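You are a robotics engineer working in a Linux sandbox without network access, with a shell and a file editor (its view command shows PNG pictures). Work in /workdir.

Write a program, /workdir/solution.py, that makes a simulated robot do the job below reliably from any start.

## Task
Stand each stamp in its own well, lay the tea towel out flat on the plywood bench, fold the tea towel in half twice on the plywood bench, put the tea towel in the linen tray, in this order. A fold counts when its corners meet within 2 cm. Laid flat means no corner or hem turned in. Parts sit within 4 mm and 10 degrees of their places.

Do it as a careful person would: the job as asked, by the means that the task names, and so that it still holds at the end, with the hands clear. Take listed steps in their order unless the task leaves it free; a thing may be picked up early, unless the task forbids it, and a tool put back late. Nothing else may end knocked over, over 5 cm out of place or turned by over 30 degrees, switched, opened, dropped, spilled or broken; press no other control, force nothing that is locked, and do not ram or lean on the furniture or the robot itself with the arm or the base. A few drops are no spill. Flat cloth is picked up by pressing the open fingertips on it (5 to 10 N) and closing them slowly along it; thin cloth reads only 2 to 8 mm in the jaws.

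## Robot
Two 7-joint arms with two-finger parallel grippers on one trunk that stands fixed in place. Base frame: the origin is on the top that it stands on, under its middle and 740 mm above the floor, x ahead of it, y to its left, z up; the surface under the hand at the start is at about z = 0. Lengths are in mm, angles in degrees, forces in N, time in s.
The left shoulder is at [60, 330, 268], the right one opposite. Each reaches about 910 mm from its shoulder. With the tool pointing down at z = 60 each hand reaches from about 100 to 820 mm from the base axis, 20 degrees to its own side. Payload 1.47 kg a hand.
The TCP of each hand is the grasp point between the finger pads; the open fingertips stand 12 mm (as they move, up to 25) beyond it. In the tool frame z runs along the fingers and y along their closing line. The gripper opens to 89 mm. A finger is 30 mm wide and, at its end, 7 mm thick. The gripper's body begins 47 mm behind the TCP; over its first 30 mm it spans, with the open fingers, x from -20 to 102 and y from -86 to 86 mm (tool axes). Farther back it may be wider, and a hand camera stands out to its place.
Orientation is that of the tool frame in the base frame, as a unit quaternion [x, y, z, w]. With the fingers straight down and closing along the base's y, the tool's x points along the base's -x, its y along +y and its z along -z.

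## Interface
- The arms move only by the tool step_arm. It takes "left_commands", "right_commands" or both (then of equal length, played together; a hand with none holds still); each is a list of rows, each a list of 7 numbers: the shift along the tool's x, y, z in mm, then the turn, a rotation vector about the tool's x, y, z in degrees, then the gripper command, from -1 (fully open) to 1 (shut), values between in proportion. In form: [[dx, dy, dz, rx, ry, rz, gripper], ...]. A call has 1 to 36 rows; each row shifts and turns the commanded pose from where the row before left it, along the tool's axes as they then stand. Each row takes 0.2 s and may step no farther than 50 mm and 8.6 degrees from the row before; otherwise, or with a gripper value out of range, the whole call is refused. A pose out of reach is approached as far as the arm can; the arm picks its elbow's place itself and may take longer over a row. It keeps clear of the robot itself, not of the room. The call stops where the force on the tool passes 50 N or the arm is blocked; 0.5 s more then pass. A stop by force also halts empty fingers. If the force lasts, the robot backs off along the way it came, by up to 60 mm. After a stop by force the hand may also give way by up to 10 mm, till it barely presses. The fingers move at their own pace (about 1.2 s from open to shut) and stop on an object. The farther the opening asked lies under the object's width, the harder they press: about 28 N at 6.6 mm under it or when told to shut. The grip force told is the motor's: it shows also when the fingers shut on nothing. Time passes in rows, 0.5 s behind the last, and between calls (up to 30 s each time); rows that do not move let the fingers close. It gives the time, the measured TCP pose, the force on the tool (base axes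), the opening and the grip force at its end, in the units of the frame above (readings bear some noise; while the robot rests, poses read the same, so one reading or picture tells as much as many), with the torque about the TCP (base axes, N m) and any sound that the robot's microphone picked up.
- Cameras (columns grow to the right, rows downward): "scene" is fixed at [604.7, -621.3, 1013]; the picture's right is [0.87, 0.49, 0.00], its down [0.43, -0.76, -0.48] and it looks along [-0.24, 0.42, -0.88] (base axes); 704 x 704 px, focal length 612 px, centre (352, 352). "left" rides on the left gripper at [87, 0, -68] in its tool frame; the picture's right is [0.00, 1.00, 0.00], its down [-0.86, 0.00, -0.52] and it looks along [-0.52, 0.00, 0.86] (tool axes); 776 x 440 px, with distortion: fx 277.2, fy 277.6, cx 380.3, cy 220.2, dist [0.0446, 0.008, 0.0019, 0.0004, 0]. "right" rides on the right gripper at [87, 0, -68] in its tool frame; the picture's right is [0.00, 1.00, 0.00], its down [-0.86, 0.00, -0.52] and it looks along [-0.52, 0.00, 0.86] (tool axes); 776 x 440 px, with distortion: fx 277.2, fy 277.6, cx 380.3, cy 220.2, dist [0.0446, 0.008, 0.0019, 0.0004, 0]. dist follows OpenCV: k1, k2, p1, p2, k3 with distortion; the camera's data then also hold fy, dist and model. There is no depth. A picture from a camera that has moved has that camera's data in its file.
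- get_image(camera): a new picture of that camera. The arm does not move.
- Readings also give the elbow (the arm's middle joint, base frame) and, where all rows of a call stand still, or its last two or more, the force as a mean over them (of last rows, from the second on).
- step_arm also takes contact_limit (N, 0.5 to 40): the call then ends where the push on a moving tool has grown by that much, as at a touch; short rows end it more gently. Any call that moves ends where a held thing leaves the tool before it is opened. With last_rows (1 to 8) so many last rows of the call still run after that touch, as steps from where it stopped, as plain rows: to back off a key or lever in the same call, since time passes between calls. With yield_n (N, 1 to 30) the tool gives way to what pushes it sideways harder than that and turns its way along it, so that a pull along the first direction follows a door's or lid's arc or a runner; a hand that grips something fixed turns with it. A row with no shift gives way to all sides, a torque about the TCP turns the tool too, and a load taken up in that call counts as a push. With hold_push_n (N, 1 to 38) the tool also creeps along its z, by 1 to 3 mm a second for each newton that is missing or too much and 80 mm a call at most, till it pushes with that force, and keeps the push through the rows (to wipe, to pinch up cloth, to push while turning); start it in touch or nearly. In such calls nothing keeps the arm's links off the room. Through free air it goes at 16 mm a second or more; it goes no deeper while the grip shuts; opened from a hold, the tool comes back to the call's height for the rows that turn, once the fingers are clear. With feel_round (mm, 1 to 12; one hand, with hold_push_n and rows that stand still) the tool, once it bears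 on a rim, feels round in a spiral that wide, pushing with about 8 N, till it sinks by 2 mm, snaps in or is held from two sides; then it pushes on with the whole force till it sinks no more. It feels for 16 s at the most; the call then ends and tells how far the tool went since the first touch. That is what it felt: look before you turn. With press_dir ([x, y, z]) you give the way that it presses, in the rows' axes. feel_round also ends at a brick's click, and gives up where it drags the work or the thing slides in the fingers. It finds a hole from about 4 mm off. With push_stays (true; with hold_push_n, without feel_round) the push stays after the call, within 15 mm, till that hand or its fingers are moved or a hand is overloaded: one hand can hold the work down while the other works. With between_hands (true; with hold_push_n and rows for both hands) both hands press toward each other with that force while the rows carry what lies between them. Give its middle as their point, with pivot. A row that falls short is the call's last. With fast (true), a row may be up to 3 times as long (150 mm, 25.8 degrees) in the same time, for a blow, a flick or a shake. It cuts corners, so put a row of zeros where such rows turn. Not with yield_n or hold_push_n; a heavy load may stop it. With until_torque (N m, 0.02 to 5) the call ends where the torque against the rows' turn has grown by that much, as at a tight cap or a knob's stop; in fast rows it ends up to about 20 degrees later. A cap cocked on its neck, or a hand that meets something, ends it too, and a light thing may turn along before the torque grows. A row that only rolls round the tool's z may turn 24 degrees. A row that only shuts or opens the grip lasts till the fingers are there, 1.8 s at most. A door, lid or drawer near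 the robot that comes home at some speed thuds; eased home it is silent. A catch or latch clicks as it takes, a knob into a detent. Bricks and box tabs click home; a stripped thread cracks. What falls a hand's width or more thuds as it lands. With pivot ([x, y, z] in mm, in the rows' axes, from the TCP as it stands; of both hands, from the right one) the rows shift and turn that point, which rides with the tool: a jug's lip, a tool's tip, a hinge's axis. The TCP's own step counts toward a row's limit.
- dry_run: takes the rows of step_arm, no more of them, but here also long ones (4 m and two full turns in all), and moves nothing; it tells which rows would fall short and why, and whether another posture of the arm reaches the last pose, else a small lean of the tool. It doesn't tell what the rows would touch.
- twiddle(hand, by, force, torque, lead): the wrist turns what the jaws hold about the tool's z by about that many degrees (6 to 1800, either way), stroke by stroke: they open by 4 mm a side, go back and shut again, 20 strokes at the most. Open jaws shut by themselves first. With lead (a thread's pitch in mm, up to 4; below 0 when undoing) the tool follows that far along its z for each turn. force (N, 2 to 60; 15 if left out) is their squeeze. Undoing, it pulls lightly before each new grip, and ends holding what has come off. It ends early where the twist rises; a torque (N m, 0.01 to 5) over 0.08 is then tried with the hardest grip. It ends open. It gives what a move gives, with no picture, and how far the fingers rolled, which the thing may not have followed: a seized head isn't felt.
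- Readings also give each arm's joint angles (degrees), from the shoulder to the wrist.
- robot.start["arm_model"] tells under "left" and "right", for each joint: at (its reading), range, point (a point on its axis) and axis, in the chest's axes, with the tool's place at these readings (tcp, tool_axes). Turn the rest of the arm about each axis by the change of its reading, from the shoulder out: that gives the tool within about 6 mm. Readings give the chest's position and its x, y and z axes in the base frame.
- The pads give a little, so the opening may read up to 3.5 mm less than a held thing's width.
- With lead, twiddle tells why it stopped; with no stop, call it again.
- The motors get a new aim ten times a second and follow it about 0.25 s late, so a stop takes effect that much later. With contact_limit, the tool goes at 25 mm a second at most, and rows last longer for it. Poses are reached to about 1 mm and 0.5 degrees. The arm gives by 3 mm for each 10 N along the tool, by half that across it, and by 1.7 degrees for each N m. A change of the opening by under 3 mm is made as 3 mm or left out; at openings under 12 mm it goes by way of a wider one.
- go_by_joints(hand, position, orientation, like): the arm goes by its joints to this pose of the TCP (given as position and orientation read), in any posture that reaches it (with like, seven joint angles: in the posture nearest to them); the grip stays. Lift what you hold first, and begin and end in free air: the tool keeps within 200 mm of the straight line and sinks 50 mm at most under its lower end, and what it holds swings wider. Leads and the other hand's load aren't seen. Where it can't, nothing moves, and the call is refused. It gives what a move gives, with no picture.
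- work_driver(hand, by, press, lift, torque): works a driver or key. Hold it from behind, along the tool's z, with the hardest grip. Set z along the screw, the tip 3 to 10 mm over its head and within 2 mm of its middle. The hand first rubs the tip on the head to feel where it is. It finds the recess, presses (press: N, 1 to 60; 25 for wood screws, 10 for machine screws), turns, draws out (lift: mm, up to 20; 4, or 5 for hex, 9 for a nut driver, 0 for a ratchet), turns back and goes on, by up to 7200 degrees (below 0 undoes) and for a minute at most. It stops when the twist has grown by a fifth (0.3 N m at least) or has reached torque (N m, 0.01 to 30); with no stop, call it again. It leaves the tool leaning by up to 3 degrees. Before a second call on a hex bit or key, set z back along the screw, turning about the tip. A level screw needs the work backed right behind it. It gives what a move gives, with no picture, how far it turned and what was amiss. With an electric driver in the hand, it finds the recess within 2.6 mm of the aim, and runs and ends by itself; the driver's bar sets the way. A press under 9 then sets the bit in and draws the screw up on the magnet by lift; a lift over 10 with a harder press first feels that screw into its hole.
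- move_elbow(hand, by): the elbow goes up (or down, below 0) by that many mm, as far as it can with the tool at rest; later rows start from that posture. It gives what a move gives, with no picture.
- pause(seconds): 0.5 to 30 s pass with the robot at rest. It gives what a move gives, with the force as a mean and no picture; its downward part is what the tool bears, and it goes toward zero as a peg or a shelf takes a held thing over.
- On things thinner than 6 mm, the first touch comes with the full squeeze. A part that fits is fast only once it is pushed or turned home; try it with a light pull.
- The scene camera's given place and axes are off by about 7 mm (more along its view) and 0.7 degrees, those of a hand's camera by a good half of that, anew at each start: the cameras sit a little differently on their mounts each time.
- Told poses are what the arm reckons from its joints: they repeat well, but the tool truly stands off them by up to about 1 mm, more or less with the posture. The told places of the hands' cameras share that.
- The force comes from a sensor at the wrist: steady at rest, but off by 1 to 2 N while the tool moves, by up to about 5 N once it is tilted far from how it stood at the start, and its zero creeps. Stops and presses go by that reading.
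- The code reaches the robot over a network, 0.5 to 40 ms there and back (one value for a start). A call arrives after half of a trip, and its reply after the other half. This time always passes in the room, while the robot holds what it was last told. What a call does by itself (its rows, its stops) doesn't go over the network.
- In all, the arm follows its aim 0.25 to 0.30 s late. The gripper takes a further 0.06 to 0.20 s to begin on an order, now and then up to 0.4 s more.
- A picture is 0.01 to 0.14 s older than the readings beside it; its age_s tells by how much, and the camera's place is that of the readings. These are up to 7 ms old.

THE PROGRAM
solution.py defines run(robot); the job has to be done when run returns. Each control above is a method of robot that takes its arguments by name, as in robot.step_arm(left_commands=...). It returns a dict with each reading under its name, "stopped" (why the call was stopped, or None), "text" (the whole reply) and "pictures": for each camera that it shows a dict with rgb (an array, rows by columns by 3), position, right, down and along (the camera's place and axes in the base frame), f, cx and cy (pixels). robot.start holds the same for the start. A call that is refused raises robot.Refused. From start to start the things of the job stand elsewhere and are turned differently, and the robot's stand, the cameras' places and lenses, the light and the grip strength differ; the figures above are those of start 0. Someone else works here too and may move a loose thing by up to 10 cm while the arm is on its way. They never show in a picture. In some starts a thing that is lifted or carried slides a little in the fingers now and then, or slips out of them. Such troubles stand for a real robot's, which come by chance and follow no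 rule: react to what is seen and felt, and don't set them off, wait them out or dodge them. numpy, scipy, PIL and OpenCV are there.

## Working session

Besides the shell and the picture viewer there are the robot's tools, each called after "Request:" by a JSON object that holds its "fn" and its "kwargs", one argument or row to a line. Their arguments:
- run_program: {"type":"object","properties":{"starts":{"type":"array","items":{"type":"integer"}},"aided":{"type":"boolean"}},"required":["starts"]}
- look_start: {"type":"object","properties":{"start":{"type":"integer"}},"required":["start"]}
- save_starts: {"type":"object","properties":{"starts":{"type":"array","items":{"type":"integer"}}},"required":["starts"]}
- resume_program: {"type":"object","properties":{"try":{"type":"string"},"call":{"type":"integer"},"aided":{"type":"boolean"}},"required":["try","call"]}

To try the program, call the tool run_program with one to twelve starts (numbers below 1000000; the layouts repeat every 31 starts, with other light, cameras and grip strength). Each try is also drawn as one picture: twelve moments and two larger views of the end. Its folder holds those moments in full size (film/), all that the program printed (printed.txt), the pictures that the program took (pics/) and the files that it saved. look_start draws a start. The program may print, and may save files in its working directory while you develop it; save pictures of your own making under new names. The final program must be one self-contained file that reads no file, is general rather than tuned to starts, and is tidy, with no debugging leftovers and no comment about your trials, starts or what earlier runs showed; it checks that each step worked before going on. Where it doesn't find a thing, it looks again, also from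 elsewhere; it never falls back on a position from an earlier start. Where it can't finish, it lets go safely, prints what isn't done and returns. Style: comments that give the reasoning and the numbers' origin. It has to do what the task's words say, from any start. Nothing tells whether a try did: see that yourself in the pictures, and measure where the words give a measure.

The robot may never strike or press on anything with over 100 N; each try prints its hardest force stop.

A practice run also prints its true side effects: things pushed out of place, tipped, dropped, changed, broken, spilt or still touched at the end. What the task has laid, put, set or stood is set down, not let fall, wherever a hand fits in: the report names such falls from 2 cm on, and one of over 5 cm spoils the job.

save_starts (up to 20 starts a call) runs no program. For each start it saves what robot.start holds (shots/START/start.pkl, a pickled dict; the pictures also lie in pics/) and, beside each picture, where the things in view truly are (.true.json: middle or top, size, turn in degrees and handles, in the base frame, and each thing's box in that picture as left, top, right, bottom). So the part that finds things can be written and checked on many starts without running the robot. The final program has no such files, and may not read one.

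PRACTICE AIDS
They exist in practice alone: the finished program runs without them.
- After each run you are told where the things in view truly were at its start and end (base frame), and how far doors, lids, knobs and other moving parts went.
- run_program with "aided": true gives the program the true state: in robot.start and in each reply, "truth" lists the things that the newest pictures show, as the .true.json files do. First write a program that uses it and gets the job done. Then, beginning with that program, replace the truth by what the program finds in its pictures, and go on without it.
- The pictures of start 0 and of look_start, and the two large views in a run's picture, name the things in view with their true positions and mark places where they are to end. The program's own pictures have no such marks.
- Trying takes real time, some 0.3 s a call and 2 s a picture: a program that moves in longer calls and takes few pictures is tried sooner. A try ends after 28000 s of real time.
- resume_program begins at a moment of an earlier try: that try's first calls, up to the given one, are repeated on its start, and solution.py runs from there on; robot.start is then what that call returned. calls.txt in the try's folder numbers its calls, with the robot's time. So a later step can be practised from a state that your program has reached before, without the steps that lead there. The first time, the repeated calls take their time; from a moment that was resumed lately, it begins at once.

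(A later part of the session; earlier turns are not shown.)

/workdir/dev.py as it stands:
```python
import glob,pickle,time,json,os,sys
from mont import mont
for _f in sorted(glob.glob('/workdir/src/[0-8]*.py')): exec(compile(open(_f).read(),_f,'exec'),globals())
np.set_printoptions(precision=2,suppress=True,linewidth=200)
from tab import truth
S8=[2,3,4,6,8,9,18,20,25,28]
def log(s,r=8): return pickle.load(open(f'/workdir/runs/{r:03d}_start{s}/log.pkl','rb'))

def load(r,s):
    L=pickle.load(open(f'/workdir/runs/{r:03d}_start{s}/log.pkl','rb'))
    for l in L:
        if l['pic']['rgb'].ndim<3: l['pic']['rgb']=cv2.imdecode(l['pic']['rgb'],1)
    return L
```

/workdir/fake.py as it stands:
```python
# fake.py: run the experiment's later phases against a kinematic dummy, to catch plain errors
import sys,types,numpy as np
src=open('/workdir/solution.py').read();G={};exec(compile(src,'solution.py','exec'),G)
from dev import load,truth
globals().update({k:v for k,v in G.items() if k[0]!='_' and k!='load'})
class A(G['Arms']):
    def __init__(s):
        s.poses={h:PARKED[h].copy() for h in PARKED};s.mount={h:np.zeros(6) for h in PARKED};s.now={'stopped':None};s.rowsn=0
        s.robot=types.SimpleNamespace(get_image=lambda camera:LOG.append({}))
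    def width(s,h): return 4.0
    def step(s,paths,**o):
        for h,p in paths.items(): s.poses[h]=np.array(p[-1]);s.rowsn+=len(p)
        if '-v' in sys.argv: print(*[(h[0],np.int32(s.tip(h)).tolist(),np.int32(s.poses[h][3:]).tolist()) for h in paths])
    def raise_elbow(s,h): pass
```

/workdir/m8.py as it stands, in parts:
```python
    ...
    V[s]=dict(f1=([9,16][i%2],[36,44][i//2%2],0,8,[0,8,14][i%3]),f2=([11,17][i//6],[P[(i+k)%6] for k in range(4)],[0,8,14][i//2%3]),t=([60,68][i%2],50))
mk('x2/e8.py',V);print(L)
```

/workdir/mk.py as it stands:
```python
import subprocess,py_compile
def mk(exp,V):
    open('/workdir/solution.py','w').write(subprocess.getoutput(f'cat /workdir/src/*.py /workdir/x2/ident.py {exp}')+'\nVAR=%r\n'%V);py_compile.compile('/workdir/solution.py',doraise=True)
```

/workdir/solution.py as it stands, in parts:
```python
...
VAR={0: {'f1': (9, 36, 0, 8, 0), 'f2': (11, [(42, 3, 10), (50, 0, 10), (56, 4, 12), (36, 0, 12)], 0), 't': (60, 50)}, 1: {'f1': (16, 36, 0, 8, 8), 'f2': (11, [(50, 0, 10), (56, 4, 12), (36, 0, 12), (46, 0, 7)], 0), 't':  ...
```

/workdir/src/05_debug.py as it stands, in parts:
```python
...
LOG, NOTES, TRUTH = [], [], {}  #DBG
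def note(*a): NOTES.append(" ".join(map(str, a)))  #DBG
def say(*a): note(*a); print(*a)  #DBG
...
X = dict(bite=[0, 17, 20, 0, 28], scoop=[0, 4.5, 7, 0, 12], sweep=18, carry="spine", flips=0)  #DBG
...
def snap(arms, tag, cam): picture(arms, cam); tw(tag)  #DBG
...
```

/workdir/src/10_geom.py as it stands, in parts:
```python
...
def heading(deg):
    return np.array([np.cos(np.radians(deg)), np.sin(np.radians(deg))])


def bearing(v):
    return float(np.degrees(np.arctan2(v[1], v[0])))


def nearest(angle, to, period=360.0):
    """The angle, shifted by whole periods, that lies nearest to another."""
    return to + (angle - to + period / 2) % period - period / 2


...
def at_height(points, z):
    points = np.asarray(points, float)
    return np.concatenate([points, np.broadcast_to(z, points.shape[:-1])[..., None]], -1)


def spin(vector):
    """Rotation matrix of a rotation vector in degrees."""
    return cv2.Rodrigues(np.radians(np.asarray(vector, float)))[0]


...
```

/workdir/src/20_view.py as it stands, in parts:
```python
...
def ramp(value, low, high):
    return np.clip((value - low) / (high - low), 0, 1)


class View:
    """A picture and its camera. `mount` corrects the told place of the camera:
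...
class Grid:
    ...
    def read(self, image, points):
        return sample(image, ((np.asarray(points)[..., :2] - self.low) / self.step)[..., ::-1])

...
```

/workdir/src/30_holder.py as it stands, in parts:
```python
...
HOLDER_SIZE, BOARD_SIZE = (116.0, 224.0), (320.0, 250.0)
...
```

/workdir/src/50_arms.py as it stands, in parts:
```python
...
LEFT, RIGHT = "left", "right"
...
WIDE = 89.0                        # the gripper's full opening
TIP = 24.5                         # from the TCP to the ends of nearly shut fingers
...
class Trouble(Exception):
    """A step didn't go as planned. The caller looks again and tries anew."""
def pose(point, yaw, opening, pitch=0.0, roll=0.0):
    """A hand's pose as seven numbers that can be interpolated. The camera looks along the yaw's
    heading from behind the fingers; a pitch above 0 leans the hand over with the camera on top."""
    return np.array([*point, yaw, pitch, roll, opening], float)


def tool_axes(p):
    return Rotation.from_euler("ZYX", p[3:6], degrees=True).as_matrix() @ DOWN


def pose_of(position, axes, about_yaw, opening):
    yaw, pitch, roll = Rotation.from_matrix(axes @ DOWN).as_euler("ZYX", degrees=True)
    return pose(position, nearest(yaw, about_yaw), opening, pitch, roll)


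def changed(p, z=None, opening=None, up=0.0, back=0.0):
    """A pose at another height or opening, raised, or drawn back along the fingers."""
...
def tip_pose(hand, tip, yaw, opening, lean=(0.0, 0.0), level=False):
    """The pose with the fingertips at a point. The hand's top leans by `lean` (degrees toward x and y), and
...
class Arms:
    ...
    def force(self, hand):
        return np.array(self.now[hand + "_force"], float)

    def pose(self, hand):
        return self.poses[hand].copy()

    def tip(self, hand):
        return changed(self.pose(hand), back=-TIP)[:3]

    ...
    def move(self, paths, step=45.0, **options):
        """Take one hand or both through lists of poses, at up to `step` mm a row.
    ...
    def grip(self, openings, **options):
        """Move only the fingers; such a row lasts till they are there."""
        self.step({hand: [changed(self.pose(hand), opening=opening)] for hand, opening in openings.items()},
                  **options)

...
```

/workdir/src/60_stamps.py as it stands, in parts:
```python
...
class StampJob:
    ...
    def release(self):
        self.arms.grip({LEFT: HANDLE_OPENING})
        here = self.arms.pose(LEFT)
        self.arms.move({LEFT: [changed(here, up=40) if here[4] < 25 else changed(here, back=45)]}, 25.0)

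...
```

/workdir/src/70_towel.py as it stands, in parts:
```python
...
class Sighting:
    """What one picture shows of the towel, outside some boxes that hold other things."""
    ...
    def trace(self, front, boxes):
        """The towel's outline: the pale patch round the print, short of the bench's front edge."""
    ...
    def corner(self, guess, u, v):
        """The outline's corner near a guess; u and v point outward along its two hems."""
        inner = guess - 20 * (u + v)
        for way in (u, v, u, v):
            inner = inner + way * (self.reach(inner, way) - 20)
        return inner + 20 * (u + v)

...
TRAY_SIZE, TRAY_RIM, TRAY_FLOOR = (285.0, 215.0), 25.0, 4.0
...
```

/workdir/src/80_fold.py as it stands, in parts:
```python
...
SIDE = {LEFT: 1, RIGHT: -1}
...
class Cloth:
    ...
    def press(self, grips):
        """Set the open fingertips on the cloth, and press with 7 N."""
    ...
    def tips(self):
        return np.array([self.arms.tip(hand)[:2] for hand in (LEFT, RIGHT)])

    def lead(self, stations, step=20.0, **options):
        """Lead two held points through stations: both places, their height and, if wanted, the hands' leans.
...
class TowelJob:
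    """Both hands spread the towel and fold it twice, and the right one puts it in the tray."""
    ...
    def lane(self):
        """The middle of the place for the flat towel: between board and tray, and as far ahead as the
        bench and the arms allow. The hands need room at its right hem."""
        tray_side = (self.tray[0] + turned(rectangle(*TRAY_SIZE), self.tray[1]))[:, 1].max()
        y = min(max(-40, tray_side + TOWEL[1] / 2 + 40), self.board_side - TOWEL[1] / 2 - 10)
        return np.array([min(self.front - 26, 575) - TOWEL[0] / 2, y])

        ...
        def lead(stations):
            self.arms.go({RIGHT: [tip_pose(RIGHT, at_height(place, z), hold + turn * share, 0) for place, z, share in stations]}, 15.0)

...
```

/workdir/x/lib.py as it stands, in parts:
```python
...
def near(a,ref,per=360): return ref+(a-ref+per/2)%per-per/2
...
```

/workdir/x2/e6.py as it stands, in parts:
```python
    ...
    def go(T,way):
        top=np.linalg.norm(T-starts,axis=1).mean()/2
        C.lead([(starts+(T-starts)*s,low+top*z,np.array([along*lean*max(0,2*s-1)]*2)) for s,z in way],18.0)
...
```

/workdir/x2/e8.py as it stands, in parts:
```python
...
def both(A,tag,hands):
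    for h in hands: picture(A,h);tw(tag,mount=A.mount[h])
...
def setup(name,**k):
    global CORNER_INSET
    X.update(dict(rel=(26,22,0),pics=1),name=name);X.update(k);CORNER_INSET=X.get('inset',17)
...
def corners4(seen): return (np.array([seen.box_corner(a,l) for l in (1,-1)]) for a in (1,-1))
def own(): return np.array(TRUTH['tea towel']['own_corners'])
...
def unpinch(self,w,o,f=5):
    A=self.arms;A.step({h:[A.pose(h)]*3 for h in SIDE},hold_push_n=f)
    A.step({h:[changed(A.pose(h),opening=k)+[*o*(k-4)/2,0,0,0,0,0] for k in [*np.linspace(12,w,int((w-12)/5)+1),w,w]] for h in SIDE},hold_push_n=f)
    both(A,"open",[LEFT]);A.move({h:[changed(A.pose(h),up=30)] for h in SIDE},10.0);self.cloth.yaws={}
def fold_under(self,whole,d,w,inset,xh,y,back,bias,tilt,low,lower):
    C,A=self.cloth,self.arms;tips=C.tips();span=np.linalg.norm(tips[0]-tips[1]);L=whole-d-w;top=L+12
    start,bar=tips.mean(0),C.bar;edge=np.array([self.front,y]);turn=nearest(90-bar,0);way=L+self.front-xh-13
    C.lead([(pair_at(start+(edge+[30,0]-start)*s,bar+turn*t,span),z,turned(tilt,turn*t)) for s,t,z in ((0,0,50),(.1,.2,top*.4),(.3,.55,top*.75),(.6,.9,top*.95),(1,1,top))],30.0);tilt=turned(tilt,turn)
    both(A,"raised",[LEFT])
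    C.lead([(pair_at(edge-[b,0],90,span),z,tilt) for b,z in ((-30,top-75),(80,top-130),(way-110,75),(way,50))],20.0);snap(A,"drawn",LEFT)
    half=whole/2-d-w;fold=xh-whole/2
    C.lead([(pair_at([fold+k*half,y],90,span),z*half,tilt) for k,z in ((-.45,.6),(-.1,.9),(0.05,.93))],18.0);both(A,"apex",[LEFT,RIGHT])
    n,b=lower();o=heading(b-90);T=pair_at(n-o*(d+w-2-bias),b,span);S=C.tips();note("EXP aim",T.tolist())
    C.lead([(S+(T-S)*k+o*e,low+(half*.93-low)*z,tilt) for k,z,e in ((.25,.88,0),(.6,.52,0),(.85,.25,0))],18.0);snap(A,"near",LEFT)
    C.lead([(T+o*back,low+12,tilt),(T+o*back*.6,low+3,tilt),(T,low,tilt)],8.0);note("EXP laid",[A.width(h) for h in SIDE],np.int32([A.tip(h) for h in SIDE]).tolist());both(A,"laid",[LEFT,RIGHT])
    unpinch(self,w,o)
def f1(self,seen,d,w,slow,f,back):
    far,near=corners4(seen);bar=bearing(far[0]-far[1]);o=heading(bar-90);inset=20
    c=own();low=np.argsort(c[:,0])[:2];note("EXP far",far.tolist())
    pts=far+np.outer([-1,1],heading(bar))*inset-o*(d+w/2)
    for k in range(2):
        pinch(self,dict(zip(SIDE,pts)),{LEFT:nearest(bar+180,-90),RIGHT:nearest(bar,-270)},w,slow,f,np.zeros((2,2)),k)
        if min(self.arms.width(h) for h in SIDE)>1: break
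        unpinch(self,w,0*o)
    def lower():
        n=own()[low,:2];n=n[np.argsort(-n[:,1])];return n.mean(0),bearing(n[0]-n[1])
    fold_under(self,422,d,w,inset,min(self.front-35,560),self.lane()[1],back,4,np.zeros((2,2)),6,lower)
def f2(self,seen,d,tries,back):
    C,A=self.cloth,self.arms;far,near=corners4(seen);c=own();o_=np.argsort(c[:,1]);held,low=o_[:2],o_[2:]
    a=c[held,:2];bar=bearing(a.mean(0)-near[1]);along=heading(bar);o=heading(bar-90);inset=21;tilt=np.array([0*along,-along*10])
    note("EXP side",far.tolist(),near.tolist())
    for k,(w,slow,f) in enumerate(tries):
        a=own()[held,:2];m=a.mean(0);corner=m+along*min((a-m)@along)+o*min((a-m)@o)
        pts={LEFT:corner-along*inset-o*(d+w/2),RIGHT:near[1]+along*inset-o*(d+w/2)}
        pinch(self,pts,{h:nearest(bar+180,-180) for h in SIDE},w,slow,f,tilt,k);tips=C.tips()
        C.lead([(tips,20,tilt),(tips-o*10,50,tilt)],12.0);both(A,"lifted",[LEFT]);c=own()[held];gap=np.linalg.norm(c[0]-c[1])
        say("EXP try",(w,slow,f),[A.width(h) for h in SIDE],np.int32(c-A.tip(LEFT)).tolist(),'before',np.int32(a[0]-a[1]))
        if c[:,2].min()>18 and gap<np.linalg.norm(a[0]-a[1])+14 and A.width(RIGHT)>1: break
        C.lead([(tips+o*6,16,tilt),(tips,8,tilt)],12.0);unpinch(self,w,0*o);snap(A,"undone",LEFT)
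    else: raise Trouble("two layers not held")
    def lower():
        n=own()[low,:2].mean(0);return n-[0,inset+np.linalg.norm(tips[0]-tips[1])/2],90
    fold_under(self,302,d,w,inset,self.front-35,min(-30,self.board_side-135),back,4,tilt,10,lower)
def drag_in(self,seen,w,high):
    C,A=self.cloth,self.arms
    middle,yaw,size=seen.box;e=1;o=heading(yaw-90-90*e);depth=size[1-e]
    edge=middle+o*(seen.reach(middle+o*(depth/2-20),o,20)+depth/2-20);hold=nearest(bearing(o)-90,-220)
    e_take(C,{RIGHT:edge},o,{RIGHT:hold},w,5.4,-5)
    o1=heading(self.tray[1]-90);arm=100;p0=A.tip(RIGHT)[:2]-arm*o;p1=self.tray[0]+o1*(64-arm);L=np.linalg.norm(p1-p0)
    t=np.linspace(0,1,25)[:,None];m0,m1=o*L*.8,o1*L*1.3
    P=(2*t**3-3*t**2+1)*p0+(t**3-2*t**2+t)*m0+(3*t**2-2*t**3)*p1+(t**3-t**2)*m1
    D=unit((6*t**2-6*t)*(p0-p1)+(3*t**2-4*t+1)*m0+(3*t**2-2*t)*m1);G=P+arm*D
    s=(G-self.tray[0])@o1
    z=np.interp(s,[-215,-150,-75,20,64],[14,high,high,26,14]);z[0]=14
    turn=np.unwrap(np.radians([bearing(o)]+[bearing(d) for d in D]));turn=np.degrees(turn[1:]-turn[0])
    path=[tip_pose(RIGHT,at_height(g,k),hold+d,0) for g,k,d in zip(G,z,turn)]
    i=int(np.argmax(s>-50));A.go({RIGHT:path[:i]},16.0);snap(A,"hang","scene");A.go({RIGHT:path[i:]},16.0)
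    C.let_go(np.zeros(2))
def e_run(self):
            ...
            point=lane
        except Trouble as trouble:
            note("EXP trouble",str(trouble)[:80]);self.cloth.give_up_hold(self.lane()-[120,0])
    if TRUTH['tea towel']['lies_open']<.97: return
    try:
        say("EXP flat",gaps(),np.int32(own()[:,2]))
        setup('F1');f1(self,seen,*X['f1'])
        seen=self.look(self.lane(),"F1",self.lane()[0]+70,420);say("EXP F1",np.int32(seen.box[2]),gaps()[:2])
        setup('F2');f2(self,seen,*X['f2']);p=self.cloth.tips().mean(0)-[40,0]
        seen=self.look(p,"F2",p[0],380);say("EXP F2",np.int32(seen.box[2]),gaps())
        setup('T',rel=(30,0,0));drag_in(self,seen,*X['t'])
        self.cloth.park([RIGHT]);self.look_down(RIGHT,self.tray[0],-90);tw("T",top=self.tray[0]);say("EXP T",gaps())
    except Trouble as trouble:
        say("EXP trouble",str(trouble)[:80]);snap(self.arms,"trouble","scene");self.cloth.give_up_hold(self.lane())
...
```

```bash
cd /workdir && python - <<'E'
s=open('x2/e8.py').read()
a=s.index('def f2(self');b=s.index('def drag_in')
new='''def ext(w): return 12+(TIP-11.5)*np.sqrt(max(1-(w/WIDE)**2,0))
def lever(A,h,o):
    F=A.force(h);M=np.array(A.now[h+'_torque'])*1000;tip=tool_axes(A.pose(h))[:,2]*ext(A.width(h))
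    M=M-np.cross(tip,F);return round(float(-M@np.cross([0,0,1],[*o,0])/F[2]),1),round(F[2],1),round(float(F[:2]@o),1)
def rolled(p0,o,w,turn,up):
    axes=tool_axes(p0);side=-np.sign(axes[:2,1]@o);anchor=p0[:3]+axes@[0,side*p0[6]/2,ext(p0[6])]+[0,0,up]
    axes=spin(np.cross([0,0,1],[*o,0])*turn)@axes
    return pose_of(anchor-axes@[0,side*w/2,ext(w)],axes,p0[3],w)
def push(self,edges,o,yaws,w,over,tilt,again=False,rock=False,f=7):
    C,A=self.cloth,self.arms;H=list(edges)
    lift=lambda v:over*ramp(w-v,6,20)
    phi=lambda v:np.degrees(np.arcsin((3.3+lift(v))/(max(v,9)+7)))
    grips={h:tip_pose(h,at_height(edges[h]-o*(w/2-5),2.0),yaws[h],w,tilt[i]+phi(w)*o,level=True) for i,h in enumerate(H)}
    if again:
        A.go({h:[changed(g,up=30)] for h,g in grips.items()});A.move({h:[changed(g,up=0)] for h,g in grips.items()},6.0,contact_limit=5);C.yaws=dict(yaws)
    else: C.press(grips)
    A.step({h:[A.pose(h)]*4 for h in H},hold_push_n=f)
    note("EXP level",[lever(A,h,o) for h in H],[A.pose(h)[3:6]-grips[h][3:6] for h in H])
    if rock:
        for t in (-1,.5,1,.5,-1):
            A.step({h:[rolled(A.pose(h),o,w,t,0)]*4 for h in H},hold_push_n=f);note("EXP rock",t,[lever(A,h,o) for h in H],A.pose(H[0])[2:6])
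    ws=np.linspace(w,12,int((w-12)/3.2)+1);n=(len(ws)+1)//3
    for part in (ws[:n+1],ws[n:2*n+1],[*ws[2*n:],8.0]):
        v0=part[0];paths={h:[changed(rolled(changed(A.pose(h),opening=v0),o,v,phi(v)-phi(v0),lift(v)-lift(v0)),opening=v*(v>10)) for v in part[1:] for _ in (0,1)] for h in H}
        e=A.step({h:p+p[-1:] for h,p in paths.items()},hold_push_n=f);note("EXP shut",[A.width(h) for h in H],[lever(A,h,o) for h in H],e or '')
        if len(H)==1: snap(A,"shut",H[0])
    A.grip({h:0.0 for h in H});note("EXP grip",X['name'],[A.width(h) for h in H],(w,over));both(A,"pinched",[LEFT])
def unpush(self,w,o,f=4):
    A=self.arms;H=list(self.cloth.yaws);A.step({h:[A.pose(h)]*3 for h in H},hold_push_n=f)
    A.step({h:[rolled(changed(A.pose(h),opening=5),o,k,0,0) for k in [*np.linspace(12,w,int((w-12)/5)+1),w,w]] for h in H},hold_push_n=f)
    both(A,"open",[LEFT]);A.move({h:[changed(A.pose(h),up=30)] for h in H},10.0);self.cloth.yaws={}
def corner_pair(side):
    c=own();i=np.argsort(-side*c[:,1])[:2];return i,c[i]
def test_left(self,seen,w,over,inset):
    C,A=self.cloth,self.arms;far,near=corners4(seen);i,a=corner_pair(1);m=a.mean(0)[:2];a=a[:,:2]
    bar=bearing(m-near[0]);along=heading(bar);o=heading(bar+90);corner=m+along*min((a-m)@along)+o*max((a-m)@o)
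    if corner[1]>self.board_side-18: return
    yaw=nearest(bar+180,-180);push(self,{LEFT:corner-along*inset},o,{LEFT:yaw},w,over,np.zeros((2,2)),rock=X.get('rock'))
    t=A.tip(LEFT)[:2];P=lambda b,z:tip_pose(LEFT,at_height(t-o*b,z),yaw,0)
    A.go({LEFT:[P(0,20),P(12,55)]},12.0);both(A,"lifted",[LEFT]);c=own()[i]
    say("EXP left",(w,over,inset),A.width(LEFT),np.int32((c-A.tip(LEFT))@np.array([[*along,0],[*o,0],[0,0,1]]).T).tolist(),'before',np.int32((a-m)@np.array([along,o]).T*2)[0])
    A.go({LEFT:[P(-4,16),P(0,6)]},12.0);unpush(self,w-4,o);snap(A,"undone",LEFT);say("EXP moved",np.int32((own()[i,:2]-a)@np.array([along,o]).T).tolist(),np.int32(own()[i,2]))
def f2(self,seen,tries,back):
    C,A=self.cloth,self.arms;far,near=corners4(seen);held,a=corner_pair(-1);low,_=corner_pair(1)
    bar=bearing(a.mean(0)[:2]-near[1]);along=heading(bar);o=heading(bar-90);tilt=np.array([0*along,-along*9])
    for k,(w,over,inset) in enumerate(tries):
        a=own()[held,:2];m=a.mean(0);corner=m+along*min((a-m)@along)+o*max((a-m)@o)
        push(self,{LEFT:corner-along*inset,RIGHT:near[1]+along*13},o,{h:nearest(bar+180,-180) for h in SIDE},w,over,tilt,k);tips=C.tips()
        C.lead([(tips,20,tilt),(tips-o*12,55,tilt)],12.0);both(A,"lifted",[LEFT]);c=own()[held];gap=np.linalg.norm(c[0]-c[1])
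        say("EXP right",(w,over,inset),[A.width(h) for h in SIDE],np.int32((c-A.tip(LEFT))@np.array([[*along,0],[*o,0],[0,0,1]]).T).tolist(),'before',np.int32((a-m)@np.array([along,o]).T*2)[0],int(np.linalg.norm(tips[0]-tips[1])))
        if c[:,2].min()>30 and A.width(RIGHT)>1: break
        C.lead([(tips+o*4,16,tilt),(tips,8,tilt)],12.0);unpush(self,w-4,o);snap(A,"undone",LEFT)
    else: raise Trouble("two layers not held")
    def lower():
        n=own()[low,:2].mean(0);return n-[0,inset+np.linalg.norm(tips[0]-tips[1])/2],90
    fold_under(self,302,w-7,lambda o:unpush(self,w-4,o),self.front-35,min(-30,self.board_side-135),back,4,tilt,10,lower)
'''
s=s[:a]+new+s[b:]
s=s.replace('def fold_under(self,whole,d,w,inset,xh','def fold_under(self,whole,held,release,xh').replace('whole-d-w','whole-held').replace('whole/2-d-w','whole/2-held').replace('(d+w-2-bias)','(held-2-bias)').replace('    unpinch(self,w,o)\n','    release(o)\n')
s=s.replace('fold_under(self,422,d,w,inset,min(self.front-35,560),self.lane()[1],back,4,','fold_under(self,422,45,lambda o:unpinch(self,w,o),min(self.front-35,525),self.lane()[1],back,7,')
s=s.replace("        setup('F2');f2(","        setup('L');test_left(self,seen,*X['l'])\n        setup('F2');f2(")
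s=s.replace('both(A,"raised",[LEFT])','pass').replace(';snap(A,"drawn",LEFT)','').replace(';snap(A,"near",LEFT)','')
open('x2/e9.py','w').write(s)
E
cat > m9.py <<'E'
from mk import mk
L=[0,1,5,18,22,26,30,31,32,36,49,57];V={}
P=[(40,1.0,16),(54,1.0,16),(70,1.0,16)]
for i,s in enumerate(L):
    V[s]=dict(f1=(10,36,0,8,8),l=P[i%3],rock=i<4,f2=([P[(i+1+k)%3] for k in range(2)],8),t=([60,68][i%2],50))
mk('x2/e9.py',V);print(L)
E
python m9.py
cat > f2.py <<'E'
from fake import *
a=A();T=TowelJob(a,[(np.array([406,305.]),0.0,BOARD_SIZE),(np.array([336,305.]),0.0,HOLDER_SIZE)]);T.tray=(np.array([386,-426.]),21,TRAY_SIZE);T.front=655
A.force=lambda s,h:np.array([0,0,7.]);a.now.update(left_torque=[0,0,0],right_torque=[0,0,0])
L=load(23,1);X.update(VAR[1]);LOG.append({})
def seen(tag):
    l=[l for l in L if l.get('tag')==tag][-1];TRUTH.update(l['truth']);return Sighting(View(l['pic'],l['mount']),T.boxes).trace(655,T.boxes+[T.tray])
G['setup']('F1');G['f1'](T,seen('S'),*X['f1']);print()
G['setup']('F2');s=seen('F1');T.board_side=400
G['test_left'](T,s,*X['l']);print()
for c in TRUTH['tea towel']['own_corners']: c[2]=40
G['f2'](T,s,*X['f2']);print()
E
python f2.py -v | tail -48; grep -n "def ramp" -A3 src/10_geom.py
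```

```text
[0, 1, 5, 18, 22, 26, 30, 31, 32, 36, 49, 57]
('l', [149, 120, 6], [-89, 0, -8, 0]) ('r', [149, -152, 6], [-269, 0, 17, 0])
('l', [149, 120, 6], [-89, 0, -8, 0]) ('r', [149, -152, 6], [-269, 0, 17, 0])
('l', [165, 120, 6], [-89, 0, -8, 36]) ('r', [165, -152, 6], [-269, 0, 17, 36])
('l', [165, 120, 36], [-89, 0, -8, 36]) ('r', [165, -152, 36], [-269, 0, 17, 36])

('r', [380, -430, 355], [-200, 0, 0, 89])
('l', [554, 99, 32], [-181, 0, 3, 54])
('l', [554, 99, 3], [-181, 0, 3, 54])
('l', [554, 99, 3], [-181, 0, 3, 54])
('l', [554, 99, 3], [-181, 0, 3, 54])
('l', [554, 99, 4], [-181, 0, 2, 54])
('l', [554, 99, 4], [-181, 0, 2, 54])
('l', [554, 99, 3], [-181, 0, 3, 54])
('l', [554, 99, 3], [-181, 0, 4, 54])
('l', [554, 99, 3], [-181, 0, 3, 54])
('l', [554, 91, 5], [-181, 0, 5, 37])
('l', [554, 83, 7], [-181, 0, 8, 21])
('l', [554, 76, 7], [-181, 0, 15, 0])
('l', [554, 76, 7], [-181, 0, 15, 0])
('l', [553, 64, 55], [-181, 0, 0, 0])
EXP left (54, 1.0, 16) 4.0 [[24, 56, -54], [15, 55, -51]] before [8 1]
('l', [554, 76, 6], [-181, 0, 0, 0])
('l', [554, 76, 6], [-181, 0, 0, 0])
('l', [554, 99, 3], [-181, 0, 0, 50])
('l', [554, 99, 33], [-181, 0, 0, 50])
EXP moved [[0, 0], [0, 0]] [1 4]

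('l', [400, 220, 275], [-240, 0, 0, 89])
('r', [379, -172, 34], [-175, 8, -2, 70])
('l', [559, -162, 32], [-175, 0, -2, 70])
('l', [559, -162, 4], [-175, 0, -2, 70]) ('r', [379, -172, 6], [-175, 8, -2, 70])
('l', [559, -162, 4], [-175, 0, -2, 70]) ('r', [379, -172, 6], [-175, 8, -2, 70])
('l', [559, -162, 4], [-175, 0, -2, 70]) ('r', [379, -172, 6], [-175, 8, -2, 70])
('l', [558, -152, 7], [-175, 0, -4, 50]) ('r', [378, -162, 9], [-176, 8, -4, 50])
('l', [557, -142, 8], [-175, 0, -6, 31]) ('r', [377, -153, 11], [-176, 8, -6, 31])
('l', [556, -131, 10], [-175, 0, -15, 0]) ('r', [376, -141, 12], [-177, 8, -15, 0])
('l', [556, -131, 10], [-175, 0, -15, 0]) ('r', [376, -141, 12], [-177, 8, -15, 0])
('l', [555, -119, 55], [-175, 0, 0, 0]) ('r', [375, -129, 57], [-175, 8, 0, 0])
EXP right (70, 1.0, 16) [4.0, 4.0] [[25, 72, -15], [16, 66, -15]] before [9 6] 180
('l', [685, 60, 251], [-89, -2, 4, 0]) ('r', [685, -120, 253], [-89, 8, 0, 0])
('l', [394, 60, 50], [-88, 0, 0, 0]) ('r', [394, -120, 52], [-89, 8, 0, 0])
('l', [473, 60, 81], [-88, 0, 0, 0]) ('r', [473, -120, 84], [-89, 8, 0, 0])
('l', [511, 97, 27], [-88, 0, 0, 0]) ('r', [511, -82, 30], [-89, 8, 0, 0])
('l', [518, 104, 10], [-88, 0, 0, 0]) ('r', [518, -76, 12], [-89, 8, 0, 0])
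('l', [518, 104, 10], [-88, 0, 0, 0]) ('r', [518, -76, 12], [-89, 8, 0, 0])
('l', [548, 105, 5], [-88, 0, 0, 66]) ('r', [548, -75, 8], [-89, 8, 0, 66])
('l', [548, 105, 35], [-88, 0, 0, 66]) ('r', [548, -75, 38], [-89, 8, 0, 66])
```

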